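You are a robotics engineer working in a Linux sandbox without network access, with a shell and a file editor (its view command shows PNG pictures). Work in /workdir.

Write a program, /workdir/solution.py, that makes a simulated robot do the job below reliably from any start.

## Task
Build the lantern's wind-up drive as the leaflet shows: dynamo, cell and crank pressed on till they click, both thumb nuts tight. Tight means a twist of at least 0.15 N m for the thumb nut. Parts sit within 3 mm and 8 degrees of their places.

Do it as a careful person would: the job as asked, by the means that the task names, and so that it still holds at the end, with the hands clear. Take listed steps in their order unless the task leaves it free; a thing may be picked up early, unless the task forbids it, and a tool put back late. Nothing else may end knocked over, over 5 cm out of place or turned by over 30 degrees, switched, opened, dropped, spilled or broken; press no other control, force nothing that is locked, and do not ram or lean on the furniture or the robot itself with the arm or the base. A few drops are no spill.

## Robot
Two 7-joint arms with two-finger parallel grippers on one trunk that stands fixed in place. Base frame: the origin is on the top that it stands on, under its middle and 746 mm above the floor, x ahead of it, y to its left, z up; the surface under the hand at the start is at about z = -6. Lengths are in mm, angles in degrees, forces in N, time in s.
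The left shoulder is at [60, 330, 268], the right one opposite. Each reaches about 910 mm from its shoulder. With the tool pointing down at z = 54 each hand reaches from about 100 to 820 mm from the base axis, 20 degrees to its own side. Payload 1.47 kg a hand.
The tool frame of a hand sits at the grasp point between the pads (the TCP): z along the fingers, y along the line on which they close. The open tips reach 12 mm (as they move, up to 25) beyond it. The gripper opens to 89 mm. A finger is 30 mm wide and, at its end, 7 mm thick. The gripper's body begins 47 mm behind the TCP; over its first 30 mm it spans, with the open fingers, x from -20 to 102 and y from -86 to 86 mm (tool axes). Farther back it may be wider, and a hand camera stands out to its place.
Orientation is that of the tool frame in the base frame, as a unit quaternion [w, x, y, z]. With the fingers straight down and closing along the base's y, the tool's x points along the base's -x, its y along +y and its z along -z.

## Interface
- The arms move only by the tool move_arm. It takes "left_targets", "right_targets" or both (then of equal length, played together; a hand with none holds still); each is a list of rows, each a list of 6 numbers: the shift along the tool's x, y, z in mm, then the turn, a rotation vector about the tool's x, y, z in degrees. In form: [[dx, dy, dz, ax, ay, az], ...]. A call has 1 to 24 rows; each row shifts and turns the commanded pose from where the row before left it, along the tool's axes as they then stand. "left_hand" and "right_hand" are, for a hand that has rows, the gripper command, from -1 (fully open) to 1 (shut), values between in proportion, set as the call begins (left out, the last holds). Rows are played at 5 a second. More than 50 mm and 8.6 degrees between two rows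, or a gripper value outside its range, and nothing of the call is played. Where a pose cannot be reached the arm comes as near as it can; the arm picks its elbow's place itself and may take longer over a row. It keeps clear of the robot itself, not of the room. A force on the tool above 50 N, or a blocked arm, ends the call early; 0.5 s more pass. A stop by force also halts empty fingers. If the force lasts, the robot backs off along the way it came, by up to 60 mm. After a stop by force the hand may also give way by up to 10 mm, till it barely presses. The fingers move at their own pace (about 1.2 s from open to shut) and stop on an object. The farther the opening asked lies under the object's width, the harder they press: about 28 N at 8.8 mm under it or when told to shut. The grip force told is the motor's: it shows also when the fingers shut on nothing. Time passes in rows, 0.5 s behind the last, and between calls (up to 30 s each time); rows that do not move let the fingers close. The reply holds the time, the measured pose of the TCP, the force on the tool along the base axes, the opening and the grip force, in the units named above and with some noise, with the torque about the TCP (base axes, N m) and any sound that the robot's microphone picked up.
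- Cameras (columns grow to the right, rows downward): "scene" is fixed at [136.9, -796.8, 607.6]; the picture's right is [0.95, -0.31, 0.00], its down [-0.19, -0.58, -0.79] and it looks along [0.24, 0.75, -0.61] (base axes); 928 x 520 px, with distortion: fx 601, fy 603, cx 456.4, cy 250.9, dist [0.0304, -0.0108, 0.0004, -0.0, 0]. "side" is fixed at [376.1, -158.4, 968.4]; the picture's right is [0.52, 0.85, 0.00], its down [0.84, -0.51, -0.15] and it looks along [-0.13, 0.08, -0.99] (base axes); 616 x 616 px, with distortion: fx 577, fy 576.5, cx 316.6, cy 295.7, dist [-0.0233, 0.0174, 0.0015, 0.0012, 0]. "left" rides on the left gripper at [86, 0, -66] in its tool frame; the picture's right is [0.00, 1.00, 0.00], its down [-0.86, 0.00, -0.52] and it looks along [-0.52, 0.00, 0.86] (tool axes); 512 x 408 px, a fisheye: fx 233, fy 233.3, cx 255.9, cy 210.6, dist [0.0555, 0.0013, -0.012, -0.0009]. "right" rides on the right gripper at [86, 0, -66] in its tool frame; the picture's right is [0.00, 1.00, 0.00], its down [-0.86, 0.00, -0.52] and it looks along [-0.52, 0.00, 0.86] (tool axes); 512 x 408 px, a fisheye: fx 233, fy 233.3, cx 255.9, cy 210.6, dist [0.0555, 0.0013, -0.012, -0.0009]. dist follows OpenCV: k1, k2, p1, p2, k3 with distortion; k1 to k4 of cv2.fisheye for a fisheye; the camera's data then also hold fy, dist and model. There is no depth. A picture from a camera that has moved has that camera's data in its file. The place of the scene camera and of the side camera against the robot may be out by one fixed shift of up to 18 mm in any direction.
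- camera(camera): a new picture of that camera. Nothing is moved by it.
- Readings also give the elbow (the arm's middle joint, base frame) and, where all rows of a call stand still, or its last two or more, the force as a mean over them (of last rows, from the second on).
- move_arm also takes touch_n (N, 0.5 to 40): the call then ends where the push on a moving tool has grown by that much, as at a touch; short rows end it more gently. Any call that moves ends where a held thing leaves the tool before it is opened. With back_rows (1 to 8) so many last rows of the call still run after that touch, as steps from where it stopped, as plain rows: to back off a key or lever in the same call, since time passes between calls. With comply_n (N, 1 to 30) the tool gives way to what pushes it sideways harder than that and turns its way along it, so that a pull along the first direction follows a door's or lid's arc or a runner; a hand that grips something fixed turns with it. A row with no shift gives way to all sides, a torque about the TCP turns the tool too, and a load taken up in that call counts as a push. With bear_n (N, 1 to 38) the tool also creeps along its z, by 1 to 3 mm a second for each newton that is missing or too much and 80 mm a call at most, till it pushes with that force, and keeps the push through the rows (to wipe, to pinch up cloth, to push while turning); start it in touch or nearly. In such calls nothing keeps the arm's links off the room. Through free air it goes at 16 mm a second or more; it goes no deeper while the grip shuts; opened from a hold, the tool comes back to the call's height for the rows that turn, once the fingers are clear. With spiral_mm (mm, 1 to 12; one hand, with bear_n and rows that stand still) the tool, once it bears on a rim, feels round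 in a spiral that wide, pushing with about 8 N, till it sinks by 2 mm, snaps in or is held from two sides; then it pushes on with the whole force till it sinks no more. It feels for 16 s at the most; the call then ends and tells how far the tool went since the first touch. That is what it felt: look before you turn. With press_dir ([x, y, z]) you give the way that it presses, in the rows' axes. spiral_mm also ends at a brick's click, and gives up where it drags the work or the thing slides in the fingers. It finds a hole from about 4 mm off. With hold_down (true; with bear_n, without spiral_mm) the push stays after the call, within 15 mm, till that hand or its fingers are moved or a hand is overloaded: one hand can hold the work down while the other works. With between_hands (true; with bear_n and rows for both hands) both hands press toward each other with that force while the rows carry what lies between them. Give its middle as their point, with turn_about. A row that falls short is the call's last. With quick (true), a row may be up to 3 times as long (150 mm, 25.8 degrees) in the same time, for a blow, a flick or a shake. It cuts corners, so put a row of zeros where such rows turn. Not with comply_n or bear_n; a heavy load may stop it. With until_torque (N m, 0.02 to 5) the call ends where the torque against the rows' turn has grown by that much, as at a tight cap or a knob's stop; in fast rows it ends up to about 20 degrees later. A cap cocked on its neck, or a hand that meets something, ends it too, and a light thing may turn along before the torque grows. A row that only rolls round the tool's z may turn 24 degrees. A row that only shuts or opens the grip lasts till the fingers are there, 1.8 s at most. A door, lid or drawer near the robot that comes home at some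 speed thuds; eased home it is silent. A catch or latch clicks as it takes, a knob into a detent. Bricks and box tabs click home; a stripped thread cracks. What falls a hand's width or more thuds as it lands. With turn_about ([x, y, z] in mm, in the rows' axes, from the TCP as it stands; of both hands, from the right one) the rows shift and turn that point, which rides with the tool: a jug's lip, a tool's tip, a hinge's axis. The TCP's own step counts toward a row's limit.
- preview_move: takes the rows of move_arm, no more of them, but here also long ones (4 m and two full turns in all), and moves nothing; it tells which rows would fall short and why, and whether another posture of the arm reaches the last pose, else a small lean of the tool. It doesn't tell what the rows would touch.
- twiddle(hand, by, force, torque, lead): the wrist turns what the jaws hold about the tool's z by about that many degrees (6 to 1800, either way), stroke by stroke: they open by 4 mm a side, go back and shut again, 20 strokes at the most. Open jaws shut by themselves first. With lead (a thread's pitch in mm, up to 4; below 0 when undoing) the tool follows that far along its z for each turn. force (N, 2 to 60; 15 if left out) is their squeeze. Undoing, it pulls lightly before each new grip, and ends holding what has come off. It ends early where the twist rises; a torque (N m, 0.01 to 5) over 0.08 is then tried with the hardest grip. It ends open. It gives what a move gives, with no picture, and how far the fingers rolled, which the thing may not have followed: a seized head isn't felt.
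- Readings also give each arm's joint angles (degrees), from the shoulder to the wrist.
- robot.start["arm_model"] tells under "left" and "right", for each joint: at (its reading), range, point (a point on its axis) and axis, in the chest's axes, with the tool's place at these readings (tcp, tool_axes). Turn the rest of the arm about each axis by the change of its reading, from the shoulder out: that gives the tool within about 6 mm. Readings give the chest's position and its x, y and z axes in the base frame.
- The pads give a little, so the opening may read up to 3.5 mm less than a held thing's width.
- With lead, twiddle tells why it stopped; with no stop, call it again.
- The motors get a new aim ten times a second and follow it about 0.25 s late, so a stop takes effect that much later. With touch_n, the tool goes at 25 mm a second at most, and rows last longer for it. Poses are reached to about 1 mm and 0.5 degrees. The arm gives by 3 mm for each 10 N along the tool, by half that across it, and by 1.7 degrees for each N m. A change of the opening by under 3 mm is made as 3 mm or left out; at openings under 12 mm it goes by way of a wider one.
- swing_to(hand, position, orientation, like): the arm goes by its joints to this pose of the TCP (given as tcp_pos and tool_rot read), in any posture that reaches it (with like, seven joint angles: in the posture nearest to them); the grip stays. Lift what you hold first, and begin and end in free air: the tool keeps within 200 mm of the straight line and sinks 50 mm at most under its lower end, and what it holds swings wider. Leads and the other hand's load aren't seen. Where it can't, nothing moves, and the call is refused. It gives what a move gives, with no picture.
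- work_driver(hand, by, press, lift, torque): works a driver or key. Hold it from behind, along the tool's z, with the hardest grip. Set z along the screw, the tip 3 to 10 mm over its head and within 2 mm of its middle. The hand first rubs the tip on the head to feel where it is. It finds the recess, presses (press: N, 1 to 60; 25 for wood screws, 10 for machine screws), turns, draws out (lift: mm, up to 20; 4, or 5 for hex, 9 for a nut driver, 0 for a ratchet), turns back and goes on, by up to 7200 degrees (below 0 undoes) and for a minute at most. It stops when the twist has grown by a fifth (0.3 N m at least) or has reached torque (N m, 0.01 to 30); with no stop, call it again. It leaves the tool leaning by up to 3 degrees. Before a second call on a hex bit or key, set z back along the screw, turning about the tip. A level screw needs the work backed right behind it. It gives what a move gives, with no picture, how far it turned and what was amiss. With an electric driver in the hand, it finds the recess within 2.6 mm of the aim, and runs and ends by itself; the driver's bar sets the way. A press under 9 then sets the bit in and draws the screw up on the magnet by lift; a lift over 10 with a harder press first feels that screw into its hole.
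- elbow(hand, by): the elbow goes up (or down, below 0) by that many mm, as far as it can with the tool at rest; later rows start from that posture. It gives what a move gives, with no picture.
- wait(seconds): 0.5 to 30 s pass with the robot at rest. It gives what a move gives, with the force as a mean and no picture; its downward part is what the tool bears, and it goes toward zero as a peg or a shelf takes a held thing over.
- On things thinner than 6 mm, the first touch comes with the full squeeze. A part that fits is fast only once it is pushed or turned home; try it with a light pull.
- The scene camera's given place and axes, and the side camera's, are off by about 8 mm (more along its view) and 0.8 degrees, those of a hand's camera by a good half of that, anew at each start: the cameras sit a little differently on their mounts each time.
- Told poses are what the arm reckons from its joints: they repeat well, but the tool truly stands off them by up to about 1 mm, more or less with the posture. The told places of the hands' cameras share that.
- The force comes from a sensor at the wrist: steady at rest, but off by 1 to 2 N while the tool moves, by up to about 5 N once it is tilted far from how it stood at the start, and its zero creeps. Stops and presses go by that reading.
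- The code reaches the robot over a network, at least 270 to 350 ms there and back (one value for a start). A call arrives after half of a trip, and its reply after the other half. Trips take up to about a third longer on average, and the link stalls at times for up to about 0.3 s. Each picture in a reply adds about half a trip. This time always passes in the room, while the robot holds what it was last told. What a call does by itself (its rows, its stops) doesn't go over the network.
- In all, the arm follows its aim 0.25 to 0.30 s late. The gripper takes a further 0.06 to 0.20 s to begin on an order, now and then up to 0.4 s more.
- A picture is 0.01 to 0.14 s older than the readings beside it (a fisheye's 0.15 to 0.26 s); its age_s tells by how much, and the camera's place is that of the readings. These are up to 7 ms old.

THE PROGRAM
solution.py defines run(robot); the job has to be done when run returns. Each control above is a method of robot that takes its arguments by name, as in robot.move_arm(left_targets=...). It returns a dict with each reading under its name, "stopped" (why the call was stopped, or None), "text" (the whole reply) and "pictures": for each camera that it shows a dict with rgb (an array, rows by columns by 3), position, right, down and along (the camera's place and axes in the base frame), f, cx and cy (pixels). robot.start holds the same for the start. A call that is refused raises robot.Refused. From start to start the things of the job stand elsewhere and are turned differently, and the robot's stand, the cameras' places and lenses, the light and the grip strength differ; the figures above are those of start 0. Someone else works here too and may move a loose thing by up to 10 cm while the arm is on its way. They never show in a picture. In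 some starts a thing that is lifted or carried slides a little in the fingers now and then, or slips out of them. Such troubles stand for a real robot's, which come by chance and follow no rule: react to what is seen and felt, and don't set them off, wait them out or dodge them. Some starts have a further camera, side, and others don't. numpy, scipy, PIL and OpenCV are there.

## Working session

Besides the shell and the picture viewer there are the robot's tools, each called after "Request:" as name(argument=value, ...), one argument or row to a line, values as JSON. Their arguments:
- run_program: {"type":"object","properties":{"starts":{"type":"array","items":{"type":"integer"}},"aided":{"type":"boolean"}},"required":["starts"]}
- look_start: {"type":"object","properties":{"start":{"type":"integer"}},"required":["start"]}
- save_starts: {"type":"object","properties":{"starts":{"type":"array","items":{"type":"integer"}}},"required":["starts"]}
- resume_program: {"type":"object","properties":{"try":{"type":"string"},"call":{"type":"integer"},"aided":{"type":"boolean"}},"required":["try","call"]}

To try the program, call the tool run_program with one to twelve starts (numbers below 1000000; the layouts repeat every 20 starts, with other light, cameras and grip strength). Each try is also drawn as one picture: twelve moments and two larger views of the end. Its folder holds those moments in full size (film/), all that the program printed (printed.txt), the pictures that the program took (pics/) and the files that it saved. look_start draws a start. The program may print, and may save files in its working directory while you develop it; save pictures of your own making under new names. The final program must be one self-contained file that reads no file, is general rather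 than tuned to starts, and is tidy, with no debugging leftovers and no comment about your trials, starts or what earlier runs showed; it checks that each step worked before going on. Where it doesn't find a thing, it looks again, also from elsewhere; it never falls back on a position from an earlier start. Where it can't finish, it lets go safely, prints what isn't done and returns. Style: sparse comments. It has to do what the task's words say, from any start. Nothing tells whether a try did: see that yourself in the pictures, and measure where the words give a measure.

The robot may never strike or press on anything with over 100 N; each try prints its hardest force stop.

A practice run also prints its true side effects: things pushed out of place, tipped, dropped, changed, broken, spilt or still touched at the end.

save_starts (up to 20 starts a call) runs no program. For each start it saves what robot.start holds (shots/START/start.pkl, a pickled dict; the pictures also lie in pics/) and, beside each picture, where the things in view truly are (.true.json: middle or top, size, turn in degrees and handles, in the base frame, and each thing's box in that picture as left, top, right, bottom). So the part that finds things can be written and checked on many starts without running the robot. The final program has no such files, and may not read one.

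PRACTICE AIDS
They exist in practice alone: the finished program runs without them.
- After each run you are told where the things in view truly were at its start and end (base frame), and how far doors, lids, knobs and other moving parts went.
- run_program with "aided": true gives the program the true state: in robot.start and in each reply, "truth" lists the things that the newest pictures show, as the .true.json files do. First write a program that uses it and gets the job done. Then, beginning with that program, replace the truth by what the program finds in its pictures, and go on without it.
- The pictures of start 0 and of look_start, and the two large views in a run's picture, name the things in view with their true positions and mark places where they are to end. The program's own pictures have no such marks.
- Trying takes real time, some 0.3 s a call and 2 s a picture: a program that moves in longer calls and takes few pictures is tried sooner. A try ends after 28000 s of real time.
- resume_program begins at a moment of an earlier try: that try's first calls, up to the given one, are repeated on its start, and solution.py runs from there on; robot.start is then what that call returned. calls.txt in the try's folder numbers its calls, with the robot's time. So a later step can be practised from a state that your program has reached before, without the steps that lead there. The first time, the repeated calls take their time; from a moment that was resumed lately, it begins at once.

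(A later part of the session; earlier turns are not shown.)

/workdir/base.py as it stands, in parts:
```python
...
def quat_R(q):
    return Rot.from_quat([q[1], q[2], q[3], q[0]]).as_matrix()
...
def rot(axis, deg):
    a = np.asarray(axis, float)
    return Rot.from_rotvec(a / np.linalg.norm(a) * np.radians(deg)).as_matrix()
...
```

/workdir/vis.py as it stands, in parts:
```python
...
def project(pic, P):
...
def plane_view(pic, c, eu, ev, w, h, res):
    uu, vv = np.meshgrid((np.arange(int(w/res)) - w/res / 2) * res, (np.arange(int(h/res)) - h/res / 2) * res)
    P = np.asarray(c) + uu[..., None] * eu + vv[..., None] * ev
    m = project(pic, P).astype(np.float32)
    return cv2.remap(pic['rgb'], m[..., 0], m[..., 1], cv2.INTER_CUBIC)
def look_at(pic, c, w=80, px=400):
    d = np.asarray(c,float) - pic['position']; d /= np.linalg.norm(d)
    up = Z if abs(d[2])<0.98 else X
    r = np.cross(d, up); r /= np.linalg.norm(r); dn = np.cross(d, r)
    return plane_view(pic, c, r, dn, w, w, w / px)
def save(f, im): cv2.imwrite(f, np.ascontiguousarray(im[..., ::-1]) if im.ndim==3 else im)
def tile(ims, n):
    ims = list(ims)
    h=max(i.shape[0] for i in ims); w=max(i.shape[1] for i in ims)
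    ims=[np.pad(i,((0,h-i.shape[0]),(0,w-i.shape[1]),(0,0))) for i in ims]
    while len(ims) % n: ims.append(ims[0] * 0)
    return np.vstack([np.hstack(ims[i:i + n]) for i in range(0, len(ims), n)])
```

View /tmp/a.png

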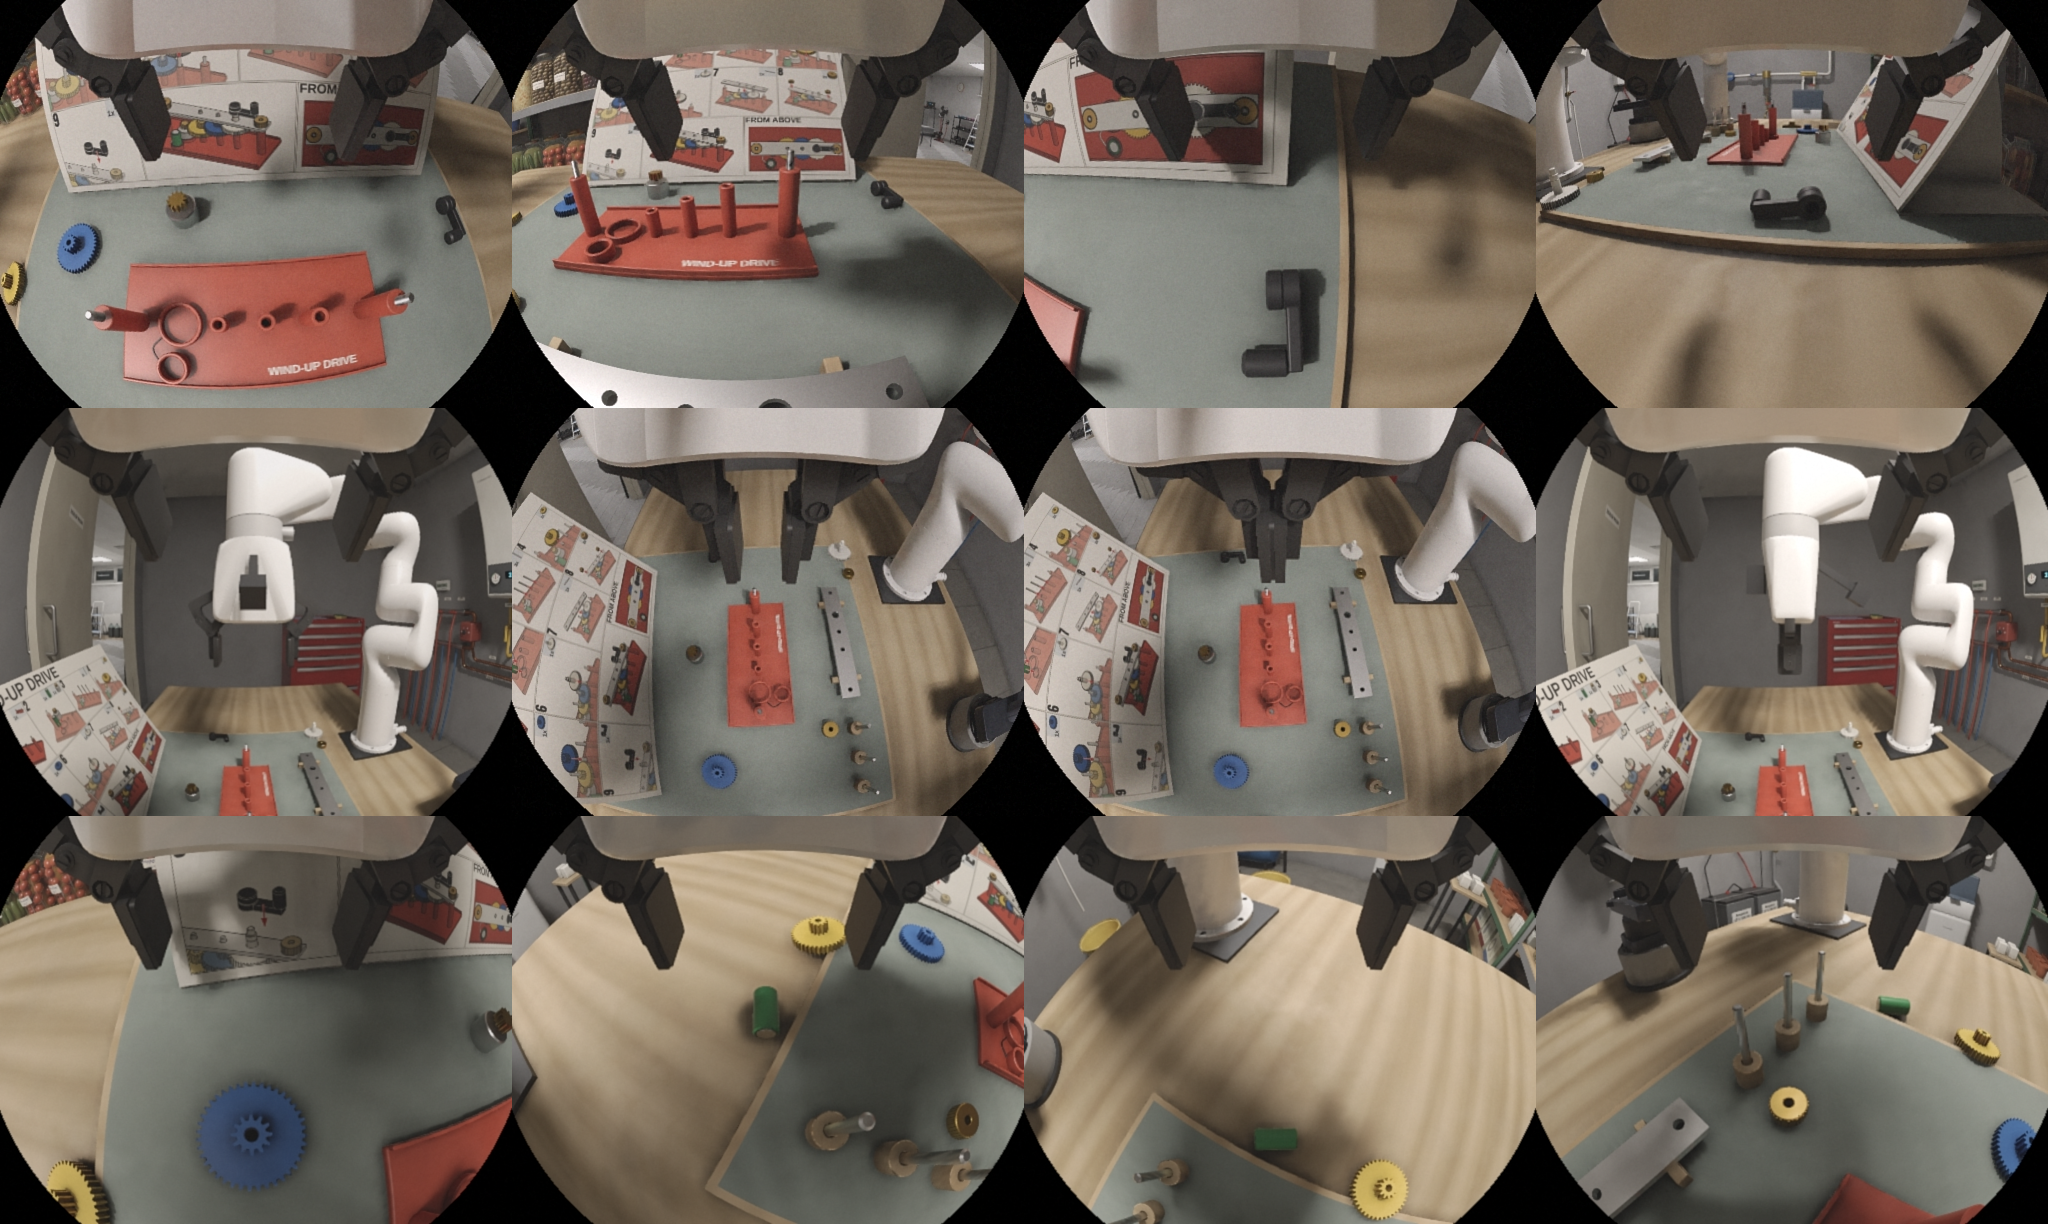

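```bash
cd /workdir; cat > t1.py <<'E'
from vis import *
fs=sorted(glob.glob('runs/003_start0/snap*.pkl'))
P=[pickle.load(open(f,'rb'))[0] for f in fs]
def br(i,g=1): return np.clip(255*(i/255.)**(1/g),0,255).astype(np.uint8)
a=tile([br(look_at(P[14],[474,-366,12],70,500),1.6),br(look_at(P[15],[474,-366,12],70,500),2),br(look_at(P[29],[292,125,3],60,500),1.3)],3)
b=cv2.resize(P[11]['rgb'][::-1,::-1][130:300,105:405],None,fx=5,fy=5,interpolation=cv2.INTER_CUBIC)
save('/tmp/a.png',np.vstack([a,b]))
for f in fs[:4]:
    pic,d=pickle.load(open(f,'rb'));R=quat_R(d['right_tool_rot'])
    print(R.T@(pic['position']-d['right_tcp_pos']),R.T@pic['right'],R.T@pic['along'],pic['position'],pic['along'])
E
python3 t1.py
```

```text
[ 86.43850491   0.56925245 -65.54754626] [6.05195174e-04 1.00000260e+00 2.97587012e-04] [-5.17781841e-01  1.09079455e-04  8.55579455e-01] [ 276.2 -149.3  228.4] [ 0.5212 -0.0016 -0.8535]
[ 86.5649606    0.25675718 -65.43883917] [1.94025608e-03 1.00001318e+00 1.77245806e-04] [-5.17870673e-01  8.24683102e-04  8.55465929e-01] [ 385.6 -148.9  230.8] [ 0.0243 -0.0047 -0.9997]
[ 86.82492692   0.46938613 -65.2508371 ] [ 7.85235544e-04  1.00000635e+00 -9.02407893e-04] [-0.5178797   0.00118946  0.85549663] [ 354.1 -213.6  226.6] [ 0.2586  0.4504 -0.8546]
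[ 86.55299662   0.65850716 -65.31251904] [ 5.88900034e-04  1.00003084e+00 -8.65553307e-04] [-0.51888621  0.00108145  0.8548852 ] [354.8 -86.4 226.7] [ 0.262  -0.4469 -0.8554]
```

View /tmp/a.png

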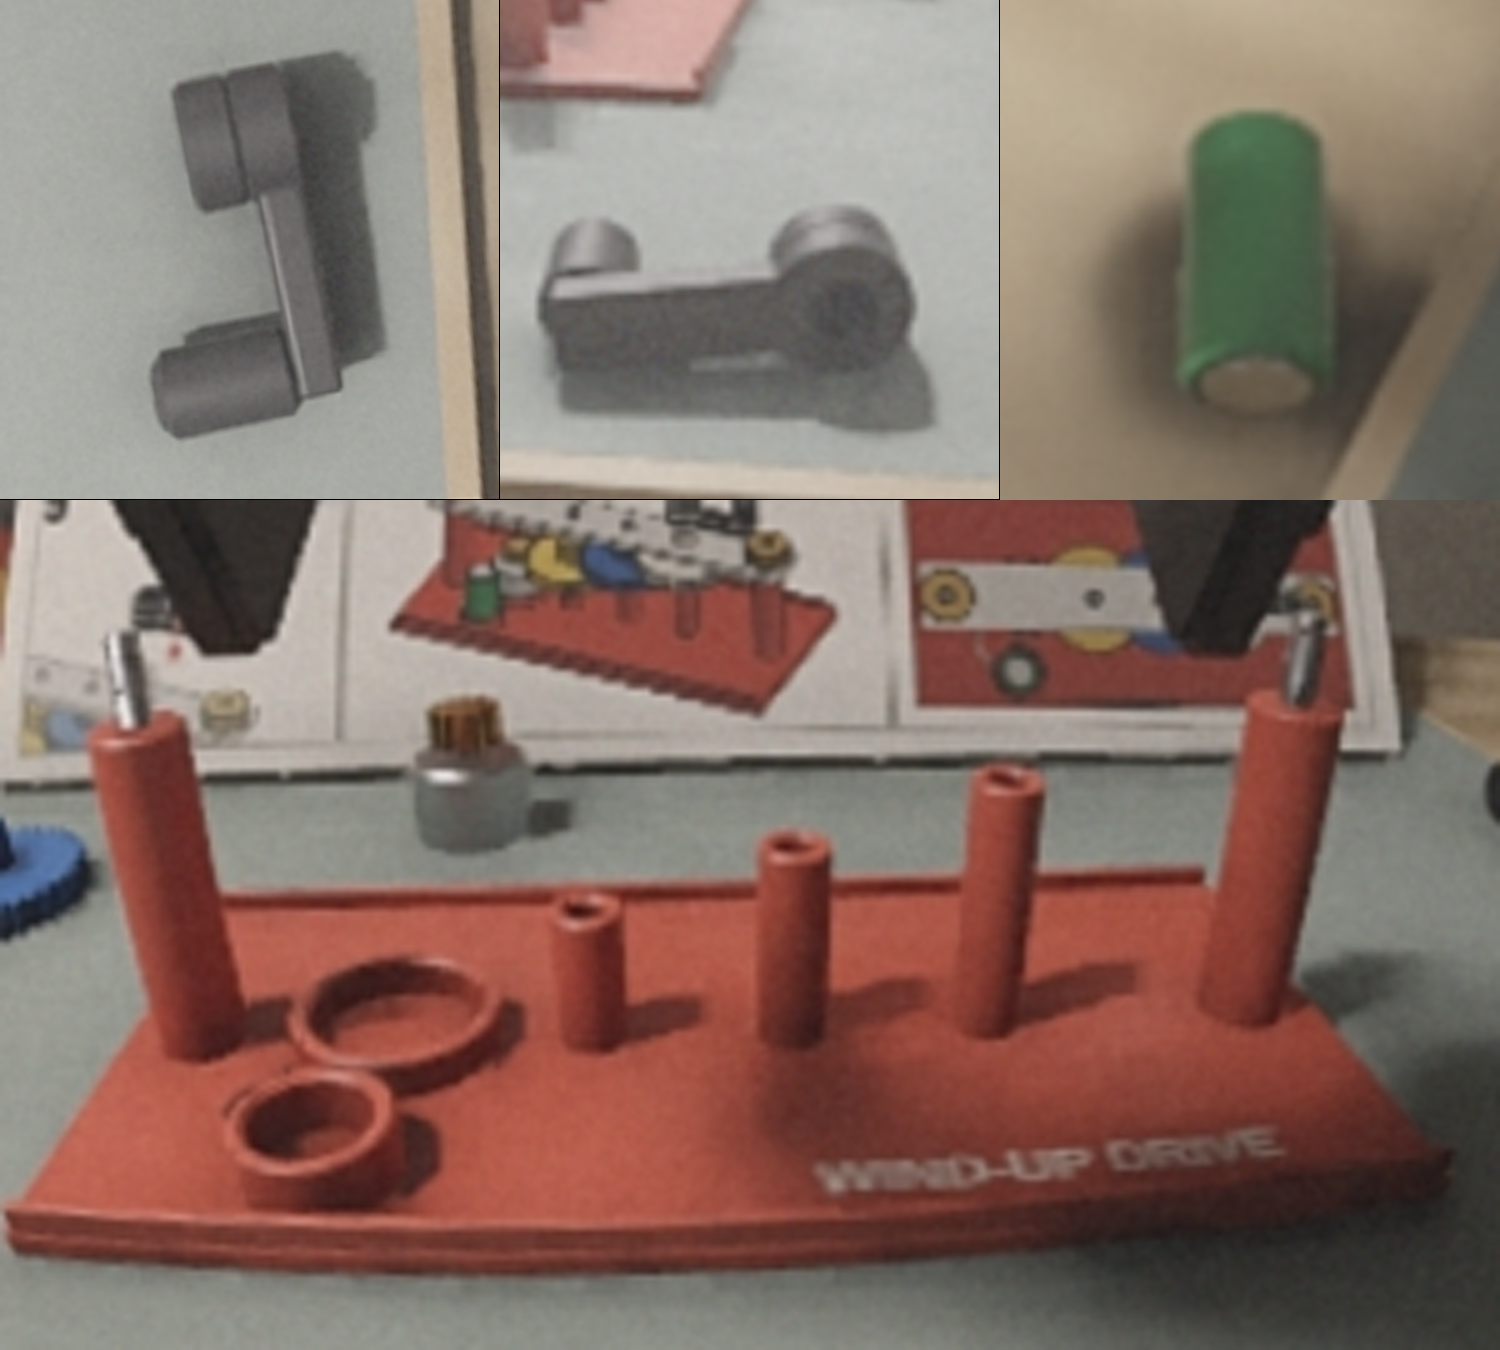

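```bash
cd /workdir; cat >> vis.py <<'E'
def rays(pic, uv):
    uv=np.asarray(uv,float)
    x=(uv[...,0]-pic['cx'])/pic['f']; y=(uv[...,1]-pic['cy'])/pic['fy']
    rd=np.hypot(x,y)+1e-9; t=rd.copy(); k=pic['dist']
    for _ in range(8):
        t2=t*t; t=rd/(1+t2*(k[0]+t2*(k[1]+t2*(k[2]+t2*k[3]))))
    s=np.sin(t)/rd
    return (x*s)[...,None]*pic['right']+(y*s)[...,None]*pic['down']+np.cos(t)[...,None]*pic['along']
def corr(pic, c):
    A=np.stack([pic['right'],pic['down'],pic['along']],1)
    q=dict(pic); q['position']=pic['position']+A@c[:3]
    A=A@Rot.from_rotvec(np.radians(c[3:6])).as_matrix()
    q['right'],q['down'],q['along']=A.T
    if len(c)>6:
        q['f']=pic['f']+c[6];q['fy']=pic['fy']+c[6];q['cx']=pic['cx']+c[7];q['cy']=pic['cy']+c[8]
    return q
E
cat > ba.py <<'E'
from vis import *
from scipy.optimize import least_squares
def tracks(P,planes):
    # match in plane-rectified views
    sift=cv2.SIFT_create(contrastThreshold=0.02); M=[]
    for c,eu,ev,w,h in planes:
        K=[]
        for p in P:
            im=plane_view(p,c,eu,ev,w,h,0.5)
            k,d=sift.detectAndCompute(cv2.cvtColor(im,cv2.COLOR_RGB2GRAY),None)
            xy=(np.array([a.pt for a in k]).reshape(-1,2)-[w,h])*0.5
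            K.append((xy,d,project(p,c+xy[:,:1]*eu+xy[:,1:]*ev)))
        for i in range(len(P)):
            for j in range(i):
                if len(K[i][0])<5 or len(K[j][0])<5: continue
                m=cv2.BFMatcher().knnMatch(K[i][1],K[j][1],2)
                g=[(a.queryIdx,a.trainIdx) for a,b in m if a.distance<0.7*b.distance and np.linalg.norm(K[i][0][a.queryIdx]-K[j][0][a.trainIdx])<20]
                if len(g)>5:
                    g=np.array(g); M.append((i,j,K[i][2][g[:,0]],K[j][2][g[:,1]]))
    return M
def res(Q,M):
    o=[]
    for i,j,a,b in M:
        ra,rb=rays(Q[i],a),rays(Q[j],b); t=Q[i]['position']-Q[j]['position']
        n1=np.cross(t,ra);n2=np.cross(t,rb)
        o.append(233*(n1*rb).sum(1)/np.sqrt((n1*n1).sum(1)+(n2*n2).sum(1)))
    return np.concatenate(o)
if __name__=='__main__':
    fs=sorted(glob.glob('runs/003_start0/snap*frame.pkl'))
    P=[pickle.load(open(f,'rb'))[0] for f in fs]
    Ry=rot(Z,3)
    M=tracks(P,[(np.array([619,-137,136.]),-Ry@Y,-Ry@np.array([0.574,0,0.819]),420,320),(np.array([391,-150,10.]),-Ry@Y,-Ry@X,230,120)])
    print(len(M),sum(len(m[2]) for m in M))
    for n in (9,6):
        r=least_squares(lambda c:res([corr(p,c) for p in P],M),np.zeros(n),loss='soft_l1',f_scale=0.5)
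        r=least_squares(lambda c:res([corr(p,c) for p in P],M),r.x,loss='cauchy',f_scale=0.3)
        print(np.round(r.x,2),np.median(np.abs(r.fun)))
    c=r.x
    Q=[corr(p,c) for p in P]
    pickle.dump(Q,open('/tmp/Q.pkl','wb'))
    r=least_squares(lambda d:np.r_[res([corr(p,d[6*i:6*i+6]) for i,p in enumerate(Q)],M),d*np.tile([.3,.3,.3,1,1,1],len(Q))],np.zeros(6*len(Q)),loss='cauchy',f_scale=0.3,max_nfev=15)
    print(np.round(r.x.reshape(-1,6),2),np.median(np.abs(r.fun)))
E
time python3 ba.py
```

```text
149 8382
[-3.46  4.25 -8.14  0.23 -0.58 -0.02  1.18 -1.29 -0.53] 0.14828894286524175
[-3.12  4.6  -6.79  0.18 -0.32 -0.04] 0.15851467294778288
[[ 0.24  0.47 -0.15  0.14  0.01  0.02]
 [-1.07 -0.76 -0.06 -0.2   0.29 -0.09]
 [ 0.19 -0.11  0.02 -0.04 -0.05  0.01]
 [-0.06 -0.04  0.09 -0.   -0.01 -0.02]
 [ 0.39 -0.21  0.16  0.02 -0.1  -0.  ]
 [ 0.1  -0.15 -0.12 -0.02 -0.02 -0.04]
 [ 0.39 -0.2   0.42 -0.01 -0.04 -0.01]
 [ 0.04 -0.   -0.13  0.04 -0.05 -0.01]
 [-0.06  0.65 -0.03  0.14 -0.05 -0.01]
 [ 0.01 -0.23  0.39 -0.03 -0.01 -0.04]
 [-0.05  0.26 -0.19  0.12  0.01 -0.01]
 [-0.15 -0.39  0.2  -0.    0.06 -0.06]
 [-0.14  0.16 -0.25  0.07  0.04 -0.03]
 [ 0.21  0.09 -0.23  0.09 -0.   -0.09]] 0.11777471033351541
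real	0m27.805s
user	0m33.032s
sys	0m0.273s
```

```bash
cd /workdir; cat > t1.py <<'E'
from vis import *
Q=pickle.load(open('/tmp/Q.pkl','rb'))
Ry=rot(Z,-87); o=np.array([391,-150,3.])
def grid(im,w,h,res,v0=0):
    im=im.copy()
    for u in range(-110,111,10):
        x=int(round(w/res/2+u/res)); cv2.line(im,(x,0),(x,8),(255,255,0),1); cv2.putText(im,str(u),(x-12,20),0,0.4,(255,255,0))
        for v in range(-100,101,10):
            y=int(round(h/res/2-(v-v0)/res))
            cv2.circle(im,(x,y),1,(0,255,255),-1)
            if u==-110: cv2.putText(im,str(v),(2,y),0,0.4,(255,255,0))
    return im
a=grid(plane_view(Q[10],o+8*Z,Ry@X,-Ry@Y,230,115,1/7),230,115,1/7)
b=grid(plane_view(Q[11],o+40*Z,Ry@X,-Z,230,90,1/7),230,90,1/7,40)
save('/tmp/a.png',tile([a,b],1))
E
python3 t1.py
```

```text
(no output)
```

View /tmp/a.png

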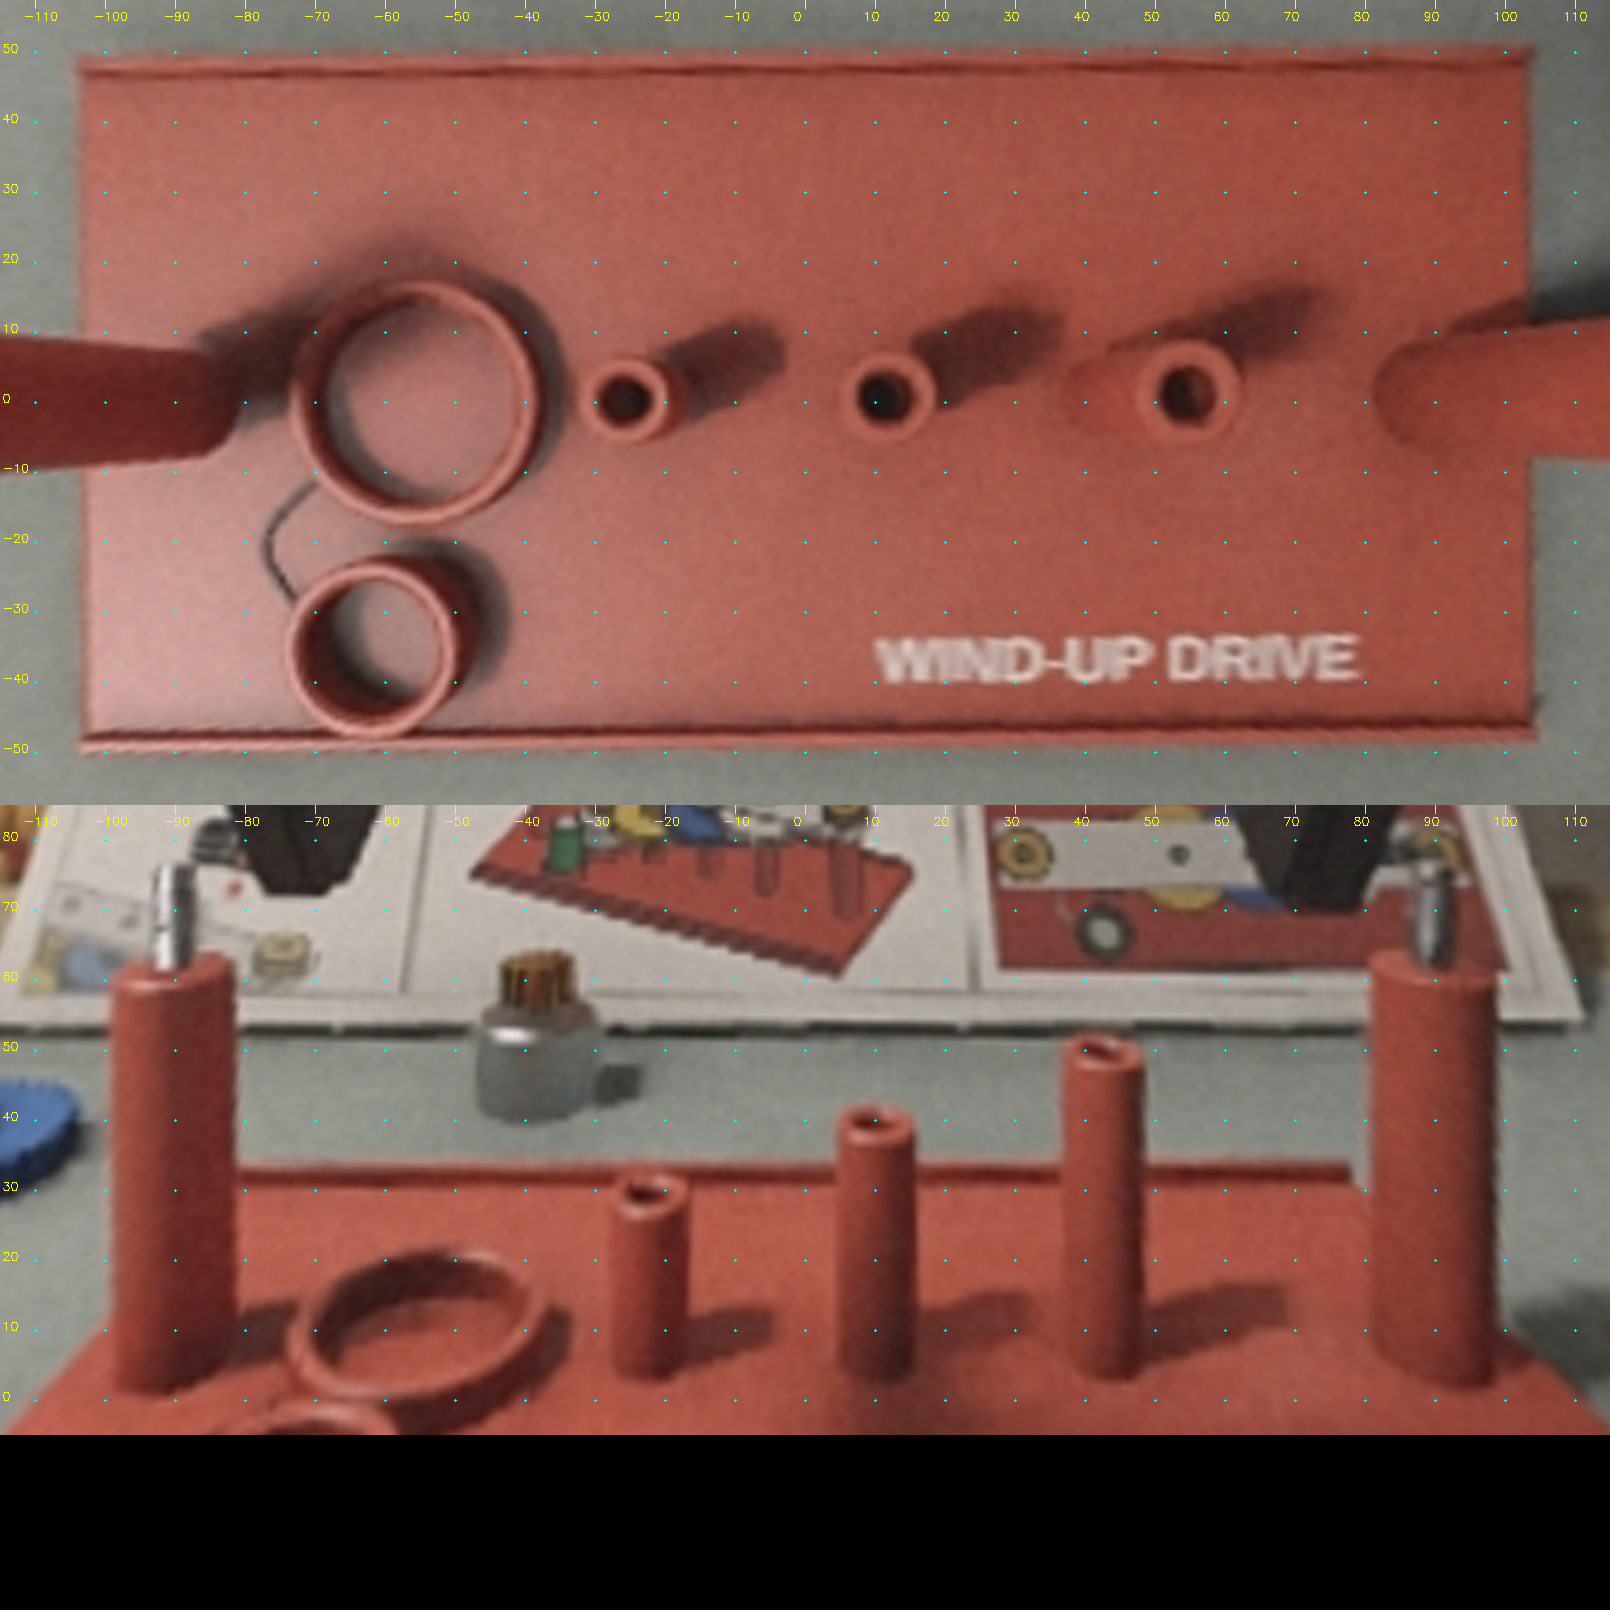

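```bash
cd /workdir; mkdir -p src; cat > src/a_geom.py <<'E'
import itertools

import cv2
import numpy as np
from scipy import ndimage
from scipy.spatial.transform import Rotation as Rot

X, Y, Z = np.eye(3)
HANDS = ("left", "right")


# ---------------------------------------------------------------- geometry

def unit(v):
    v = np.asarray(v, float)
    return v / (np.linalg.norm(v, axis=-1, keepdims=True) + 1e-12)


def norm(v):
    return np.linalg.norm(v, axis=-1)


def wrap(deg):
    return (deg + 180.0) % 360.0 - 180.0


def shift(*v):
    T = np.eye(4)
    T[:3, 3] = v[0] if len(v) == 1 else v
    return T


def spin(vec):
    T = np.eye(4)
    T[:3, :3] = cv2.Rodrigues(np.radians(np.asarray(vec, float)))[0]
    return T


def turn(axis, deg):
    return spin(unit(axis) * deg)


def inv(T):
    out = np.eye(4)
    out[:3, :3] = T[:3, :3].T
    out[:3, 3] = -T[:3, 3] @ T[:3, :3]
    return out


def apply(T, P):
    return np.asarray(P, float) @ T[:3, :3].T + T[:3, 3]


def about(point, T):
    return shift(point) @ T @ shift(-np.asarray(point))


def placed(T, point):
    out = T.copy()
    out[:3, 3] = point
    return out


def rotvec(T):
    return Rot.from_matrix(T[:3, :3]).as_rotvec(degrees=True)


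def heading(v):
    return float(np.degrees(np.arctan2(v[1], v[0])))


def angle(a, b):
    return float(np.degrees(np.arccos(np.clip(unit(a) @ unit(b), -1, 1))))


def align(a, b):
    axis = np.cross(a, b)
    if norm(axis) < 1e-9:
        axis = np.cross(a, [0.6, 0.8, 0.1])
    return turn(axis, angle(a, b))


def blend(A, B, s):
    return placed(A @ spin(s * rotvec(inv(A) @ B)), A[:3, 3] * (1 - s) + B[:3, 3] * s)


class Shape:
    """Upright cylinders (x, y, r, z0, z1), boxes (x0, x1, y0, y1, z0, z1) and drawn circles (x, y, r, z)."""

    def __init__(self, cyls=(), boxes=(), circles=()):
        self.cyls = np.array(cyls, float).reshape(-1, 5)
        self.boxes = np.array(boxes, float).reshape(-1, 3, 2)
        self.circles = np.array(circles, float).reshape(-1, 4)

    def distances(self, P):
        out = []
        P = P[..., None, :]
        if len(self.cyls):
            x, y, r, z0, z1 = self.cyls.T
            a = np.hypot(P[..., 0] - x, P[..., 1] - y) - r
            b = np.maximum(z0 - P[..., 2], P[..., 2] - z1)
            out.append(np.hypot(np.maximum(a, 0), np.maximum(b, 0)) + np.minimum(np.maximum(a, b), 0))
        if len(self.boxes):
            d = np.maximum(self.boxes[:, :, 0] - P, P - self.boxes[:, :, 1])
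            out.append(norm(np.maximum(d, 0)) + np.minimum(d.max(-1), 0))
        return np.concatenate(out, -1)

    def distance(self, P):
        return self.distances(P).min(-1)

    def hits(self, eye, rays, grow=0.0):
        """Ray parameter of the first hit; inf for a miss."""
        d = np.where(np.abs(rays) < 1e-9, 1e-9, rays)[:, None, :]
        near, far = [], []
        if len(self.cyls):
            x, y, r, z0, z1 = self.cyls.T
            ox, oy = eye[0] - x, eye[1] - y
            a = d[..., 0] ** 2 + d[..., 1] ** 2
            b = d[..., 0] * ox + d[..., 1] * oy
            disc = b * b - a * (ox * ox + oy * oy - (r + grow) ** 2)
            root = np.sqrt(np.maximum(disc, 0))
            t0, t1 = (z0 - grow - eye[2]) / d[..., 2], (z1 + grow - eye[2]) / d[..., 2]
            near.append(np.maximum((-b - root) / a, np.minimum(t0, t1)))
            far.append(np.where(disc > 0, np.minimum((root - b) / a, np.maximum(t0, t1)), -1))
        if len(self.boxes):
            t0, t1 = (self.boxes[:, :, 0] - grow - eye) / d, (self.boxes[:, :, 1] + grow - eye) / d
            near.append(np.minimum(t0, t1).max(-1))
            far.append(np.maximum(t0, t1).min(-1))
        near, far = np.hstack(near), np.hstack(far)
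        return np.where((far > near) & (far > 0), near, np.inf).min(1)

    def edges(self, eye, step):
        """Points and tangents of the edges and outlines seen from eye."""
        pts, tan = [], []

        def line(a, b):
            n = max(2, int(norm(b - a) / step))
            pts.append(a + (b - a) * ((np.arange(n) + 0.5) / n)[:, None])
            tan.append(np.tile(unit(b - a), (n, 1)))

        rims = [(x, y, r, z) for x, y, r, z0, z1 in self.cyls for z in (z0, z1)]
        for x, y, r, z in rims + list(self.circles):
            a = np.linspace(0, 2 * np.pi, max(10, int(2 * np.pi * r / step)), endpoint=False)
            pts.append(np.stack([x + r * np.cos(a), y + r * np.sin(a), z + 0 * a], 1))
            tan.append(np.stack([-np.sin(a), np.cos(a), 0 * a], 1))
        for x, y, r, z0, z1 in self.cyls:
            far = np.hypot(eye[0] - x, eye[1] - y)
            for side in (-1, 1) if far > 1.5 * r else ():
                a = np.arctan2(eye[1] - y, eye[0] - x) + side * np.arccos(r / far)
                foot = np.array([x + r * np.cos(a), y + r * np.sin(a), z0])
                line(foot, foot + Z * (z1 - z0))
        for box in self.boxes:
            corners = np.array(list(itertools.product(*box)))
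            for i, bit in itertools.product(range(8), (1, 2, 4)):
                if not i & bit:
                    line(corners[i], corners[i | bit])
        pts, tan = np.vstack(pts), np.vstack(tan)
        seen = self.hits(eye, pts - eye, -0.05) > 1
        return pts[seen], tan[seen]

    def surface(self, step):
        """Points and normals over the outside, and the piece each lies on."""
        pts, nrm, piece = [], [], []

        def span(a, b):
            return np.linspace(a, b, max(2, int(np.ceil((b - a) / step)) + 1))

        def add(P, n, k):
            pts.append(P)
            nrm.append(np.broadcast_to(n, P.shape))
            piece.append(np.full(len(P), k))

        def ring(r):
            a = np.linspace(0, 2 * np.pi, max(6, int(2 * np.pi * r / step)) if r else 1, endpoint=False)
            return np.stack([np.cos(a), np.sin(a), 0 * a], 1)

        for k, (x, y, r, z0, z1) in enumerate(self.cyls):
            for z in span(z0, z1):
                add(ring(r) * r + [x, y, z], ring(r), k)
            for rr in span(0, r)[:-1]:
                add(ring(rr) * rr + [x, y, z0], -Z, k)
                add(ring(rr) * rr + [x, y, z1], Z, k)
        for k, box in enumerate(self.boxes, len(self.cyls)):
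            for axis, side in itertools.product(range(3), (0, 1)):
                grid = [box[i, side:side + 1] if i == axis else span(*box[i]) for i in range(3)]
                add(np.stack(np.meshgrid(*grid), -1).reshape(-1, 3), np.eye(3)[axis] * (2 * side - 1), k)
        pts, nrm, piece = np.vstack(pts), np.vstack(nrm), np.concatenate(piece)
        outside = self.distance(pts) > -0.1
        return pts[outside], nrm[outside], piece[outside]


# ---------------------------------------------------------------- pictures

def sample(img, uv):
    flat = np.ascontiguousarray(uv, np.float32).reshape(-1, 2)
    rows = np.pad(flat, ((0, -len(flat) % 256 + 256), (0, 0))).reshape(-1, 256, 2)
    out = cv2.remap(img, rows, None, cv2.INTER_LINEAR)
    return out.reshape((-1,) + img.shape[2:])[:len(flat)].reshape(uv.shape[:-1] + img.shape[2:])


class Lens:
    def __init__(self, pic):
        self.f = np.array([pic["f"], pic["fy"]])
        self.c = np.array([pic["cx"], pic["cy"]])
        self.k = np.array(pic["dist"])
        self.size = pic["rgb"].shape[:2]

    def bend(self, t):
        t2, k = t * t, self.k
        return 1 + t2 * (k[0] + t2 * (k[1] + t2 * (k[2] + t2 * k[3])))

    def project(self, P):
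        r = np.hypot(P[..., 0], P[..., 1]) + 1e-9
        t = np.minimum(np.arctan2(r, P[..., 2]), 1.5)
        return P[..., :2] * (t * self.bend(t) / r)[..., None] * self.f + self.c

    def rays(self, uv):
        xy = (np.asarray(uv, float) - self.c) / self.f
        t = r = np.clip(norm(xy), 1e-9, 1.4)
        for _ in range(6):
            t = r / self.bend(t)
        return np.concatenate([unit(xy) * np.sin(t)[..., None], np.cos(t)[..., None]], -1)


def told_pose(pic):
    T = shift(pic["position"])
    T[:3, :3] = Rot.from_matrix(np.stack([pic["right"], pic["down"], pic["along"]], 1)).as_matrix()
    return T
E
cat > fitdims.py <<'E'
import sys; sys.path.insert(0,'src')
import pickle,glob
from a_geom import *
from vis import save,tile,look_at
from scipy.optimize import least_squares
from scipy.spatial import cKDTree
class V:
    def __init__(s,pic):
        s.pic=pic; s.lens=Lens(pic); s.T=told_pose(pic); s.img=cv2.GaussianBlur(pic['rgb'].astype(np.float32),(0,0),0.6)
def curve(v,Tc,shape,T,step):
    M=inv(Tc)@T; eye=inv(M)[:3,3]
    p,t=shape.edges(eye,step); uv=v.lens.project(apply(M,p)); tt=unit(v.lens.project(apply(M,p+0.1*t))-uv)
    return uv,tt,tt[:,::-1]*[1,-1]
def match(v,uv,t,n,w):
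    s=np.arange(-w-1,w+1.01,0.5)
    pr=sum(sample(v.img,(uv+k*t)[:,None]+s[None,:,None]*n[:,None]) for k in(-1,0,1))/3
    g=norm(pr[:,2:]-pr[:,:-2]); s=s[1:-1]
    pk=(g[:,1:-1]>=g[:,2:])&(g[:,1:-1]>g[:,:-2])
    sc=pk*np.minimum(g[:,1:-1],30)*np.exp(-0.5*(s[1:-1]/w*1.5)**2)
    i=sc.argmax(1)+1; r=np.arange(len(i)); a,b,c=g[r,i-1],g[r,i],g[r,i+1]
    off=s[i]+0.25*(a-c)/np.minimum(a-2*b+c,-1e-6)
    ok=(sc.max(1)>4)&(uv[:,1]>4)&(uv[:,1]<400)&(norm(uv-v.lens.c)<250)
    return (uv+off[:,None]*n)[ok],t[ok]
def fitdims(views,make,x0,sig,ws=(4,3,2,1.5,1.5),out='/tmp/a.png',show=None,size=100,px=400,cols=4):
    x=np.array(x0,float); x0=x.copy(); sig=np.array(sig,float)
    for w in ws:
        sh,T,C=make(x)
        obs=[match(v,*curve(v,v.T@C,sh,T,1.0),w) for v in views]
        def f(x):
            sh,T,C=make(x);o=[]
            for v,(ob,ot) in zip(views,obs):
                uv,t,n=curve(v,v.T@C,sh,T,0.4)
                k=lambda u,t:np.c_[u,3*(t[:,0]**2-t[:,1]**2),6*t[:,0]*t[:,1]]
                i=cKDTree(k(uv,t)).query(k(ob,ot))[1]
                o.append(((ob-uv[i])*n[i]).sum(1)*np.sign((t[i]*ot).sum(1)))
            return np.concatenate(o)
        r=f(x);J=np.stack([np.clip((f(x+0.05*e)-r)/0.05,-6,6) for e in np.eye(len(x))],1);d=0*x
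        for _ in range(6):
            W=1/(1+((r+J@d)/(0.25*w))**2)
            d=-np.linalg.solve((J.T*W)@J+np.diag(1/sig**2),(J.T*W)@r+(x-x0)/sig**2)
        x+=d
    print('med',np.median(np.abs(r)),len(r))
    sh,T,C=make(x);ims=[]
    for v in (views if show is None else [views[i] for i in show]):
        uv,_,_=curve(v,v.T@C,sh,T,1.0); c=(uv.min(0)+uv.max(0))/2; k=px/(np.ptp(uv,axis=0).max()*1.25)
        A=np.array([[-k,0,px/2+k*c[0]],[0,-k,px/2+k*c[1]]]);im=cv2.warpAffine((255*(v.pic['rgb']/255)**0.7).astype(np.uint8),A,(px,px),flags=cv2.INTER_CUBIC)
        for q in uv@A[:,:2].T+A[:,2]: cv2.circle(im,tuple(np.round(q).astype(int)),1,(0,255,255),-1)
        ims.append(im)
    if out: save(out,tile(ims,cols))
    return x,ims
if __name__=='__main__':
    views=[V(pickle.load(open(f,'rb'))[0]) for f in sorted(glob.glob('runs/003_start0/snap*frame.pkl'))]
    names='x y z yaw c0 c1 c2 c3 c4 c5 hb hr wr pl pr rp hp b1 b2 b3 rb h1 h2 h3 rh dx dro dri dh cx cy cro cri ch'.split()
    x0=[391,-150,3,-86.6,-3.12,4.6,-6.79,.18,-.32,-.04,5.5,8,2,-90,90,9,62,-23,10,43,5.5,30,40,50,3.4,-55,17.5,15,12,-60,-33,12,9.8,15]
    def make(x):
        d=type('d',(),dict(zip(names,x)))
        sh=Shape([(d.pl,0,d.rp,d.hb,d.hp),(d.pr,0,d.rp,d.hb,d.hp),(d.pl,0,3,d.hp,76),(d.pr,0,3,d.hp,76),(d.b1,0,d.rb,d.hb,d.h1),(d.b2,0,d.rb,d.hb,d.h2),(d.b3,0,d.rb,d.hb,d.h3),(d.dx,0,d.dro,d.hb,d.dh),(d.cx,d.cy,d.cro,d.hb,d.ch)],
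            [(-106,106,-50,50,0,d.hb),(-106,106,-50,-50+d.wr,0,d.hr),(-106,106,50-d.wr,50,0,d.hr)],[(d.b1,0,d.rh,d.h1),(d.b2,0,d.rh,d.h2),(d.b3,0,d.rh,d.h3),(d.dx,0,d.dri,d.dh),(d.cx,d.cy,d.cri,d.ch)])
        return sh,shift(x[:3])@turn(Z,x[3]),shift(x[4:7])@spin(x[7:10])
    x,_=fitdims(views,make,x0,[3]*len(x0),show=(0,4,10,11),px=800,cols=2)
    print({n:round(float(v),2) for n,v in zip(names,x)})
E
time python3 fitdims.py
```

```text
med 0.2892421943462729 32202
{'x': 391.17, 'y': -149.97, 'z': 4.25, 'yaw': -86.59, 'c0': -3.75, 'c1': 5.32, 'c2': -7.12, 'c3': 0.39, 'c4': -0.17, 'c5': 0.07, 'hb': 3.25, 'hr': 7.01, 'wr': 1.78, 'pl': -89.83, 'pr': 90.28, 'rp': 7.83, 'hp': 60.26, 'b1': -22.47, 'b2': 10.19, 'b3': 42.71, 'rb': 5.63, 'h1': 27.99, 'h2': 37.8, 'h3': 47.71, 'rh': 3.12, 'dx': -54.99, 'dro': 17.2, 'dri': 14.83, 'dh': 11.08, 'cx': -60.03, 'cy': -34.09, 'cro': 11.99, 'cri': 9.54, 'ch': 14.4}
real	0m36.579s
user	0m32.018s
sys	0m1.582s
```

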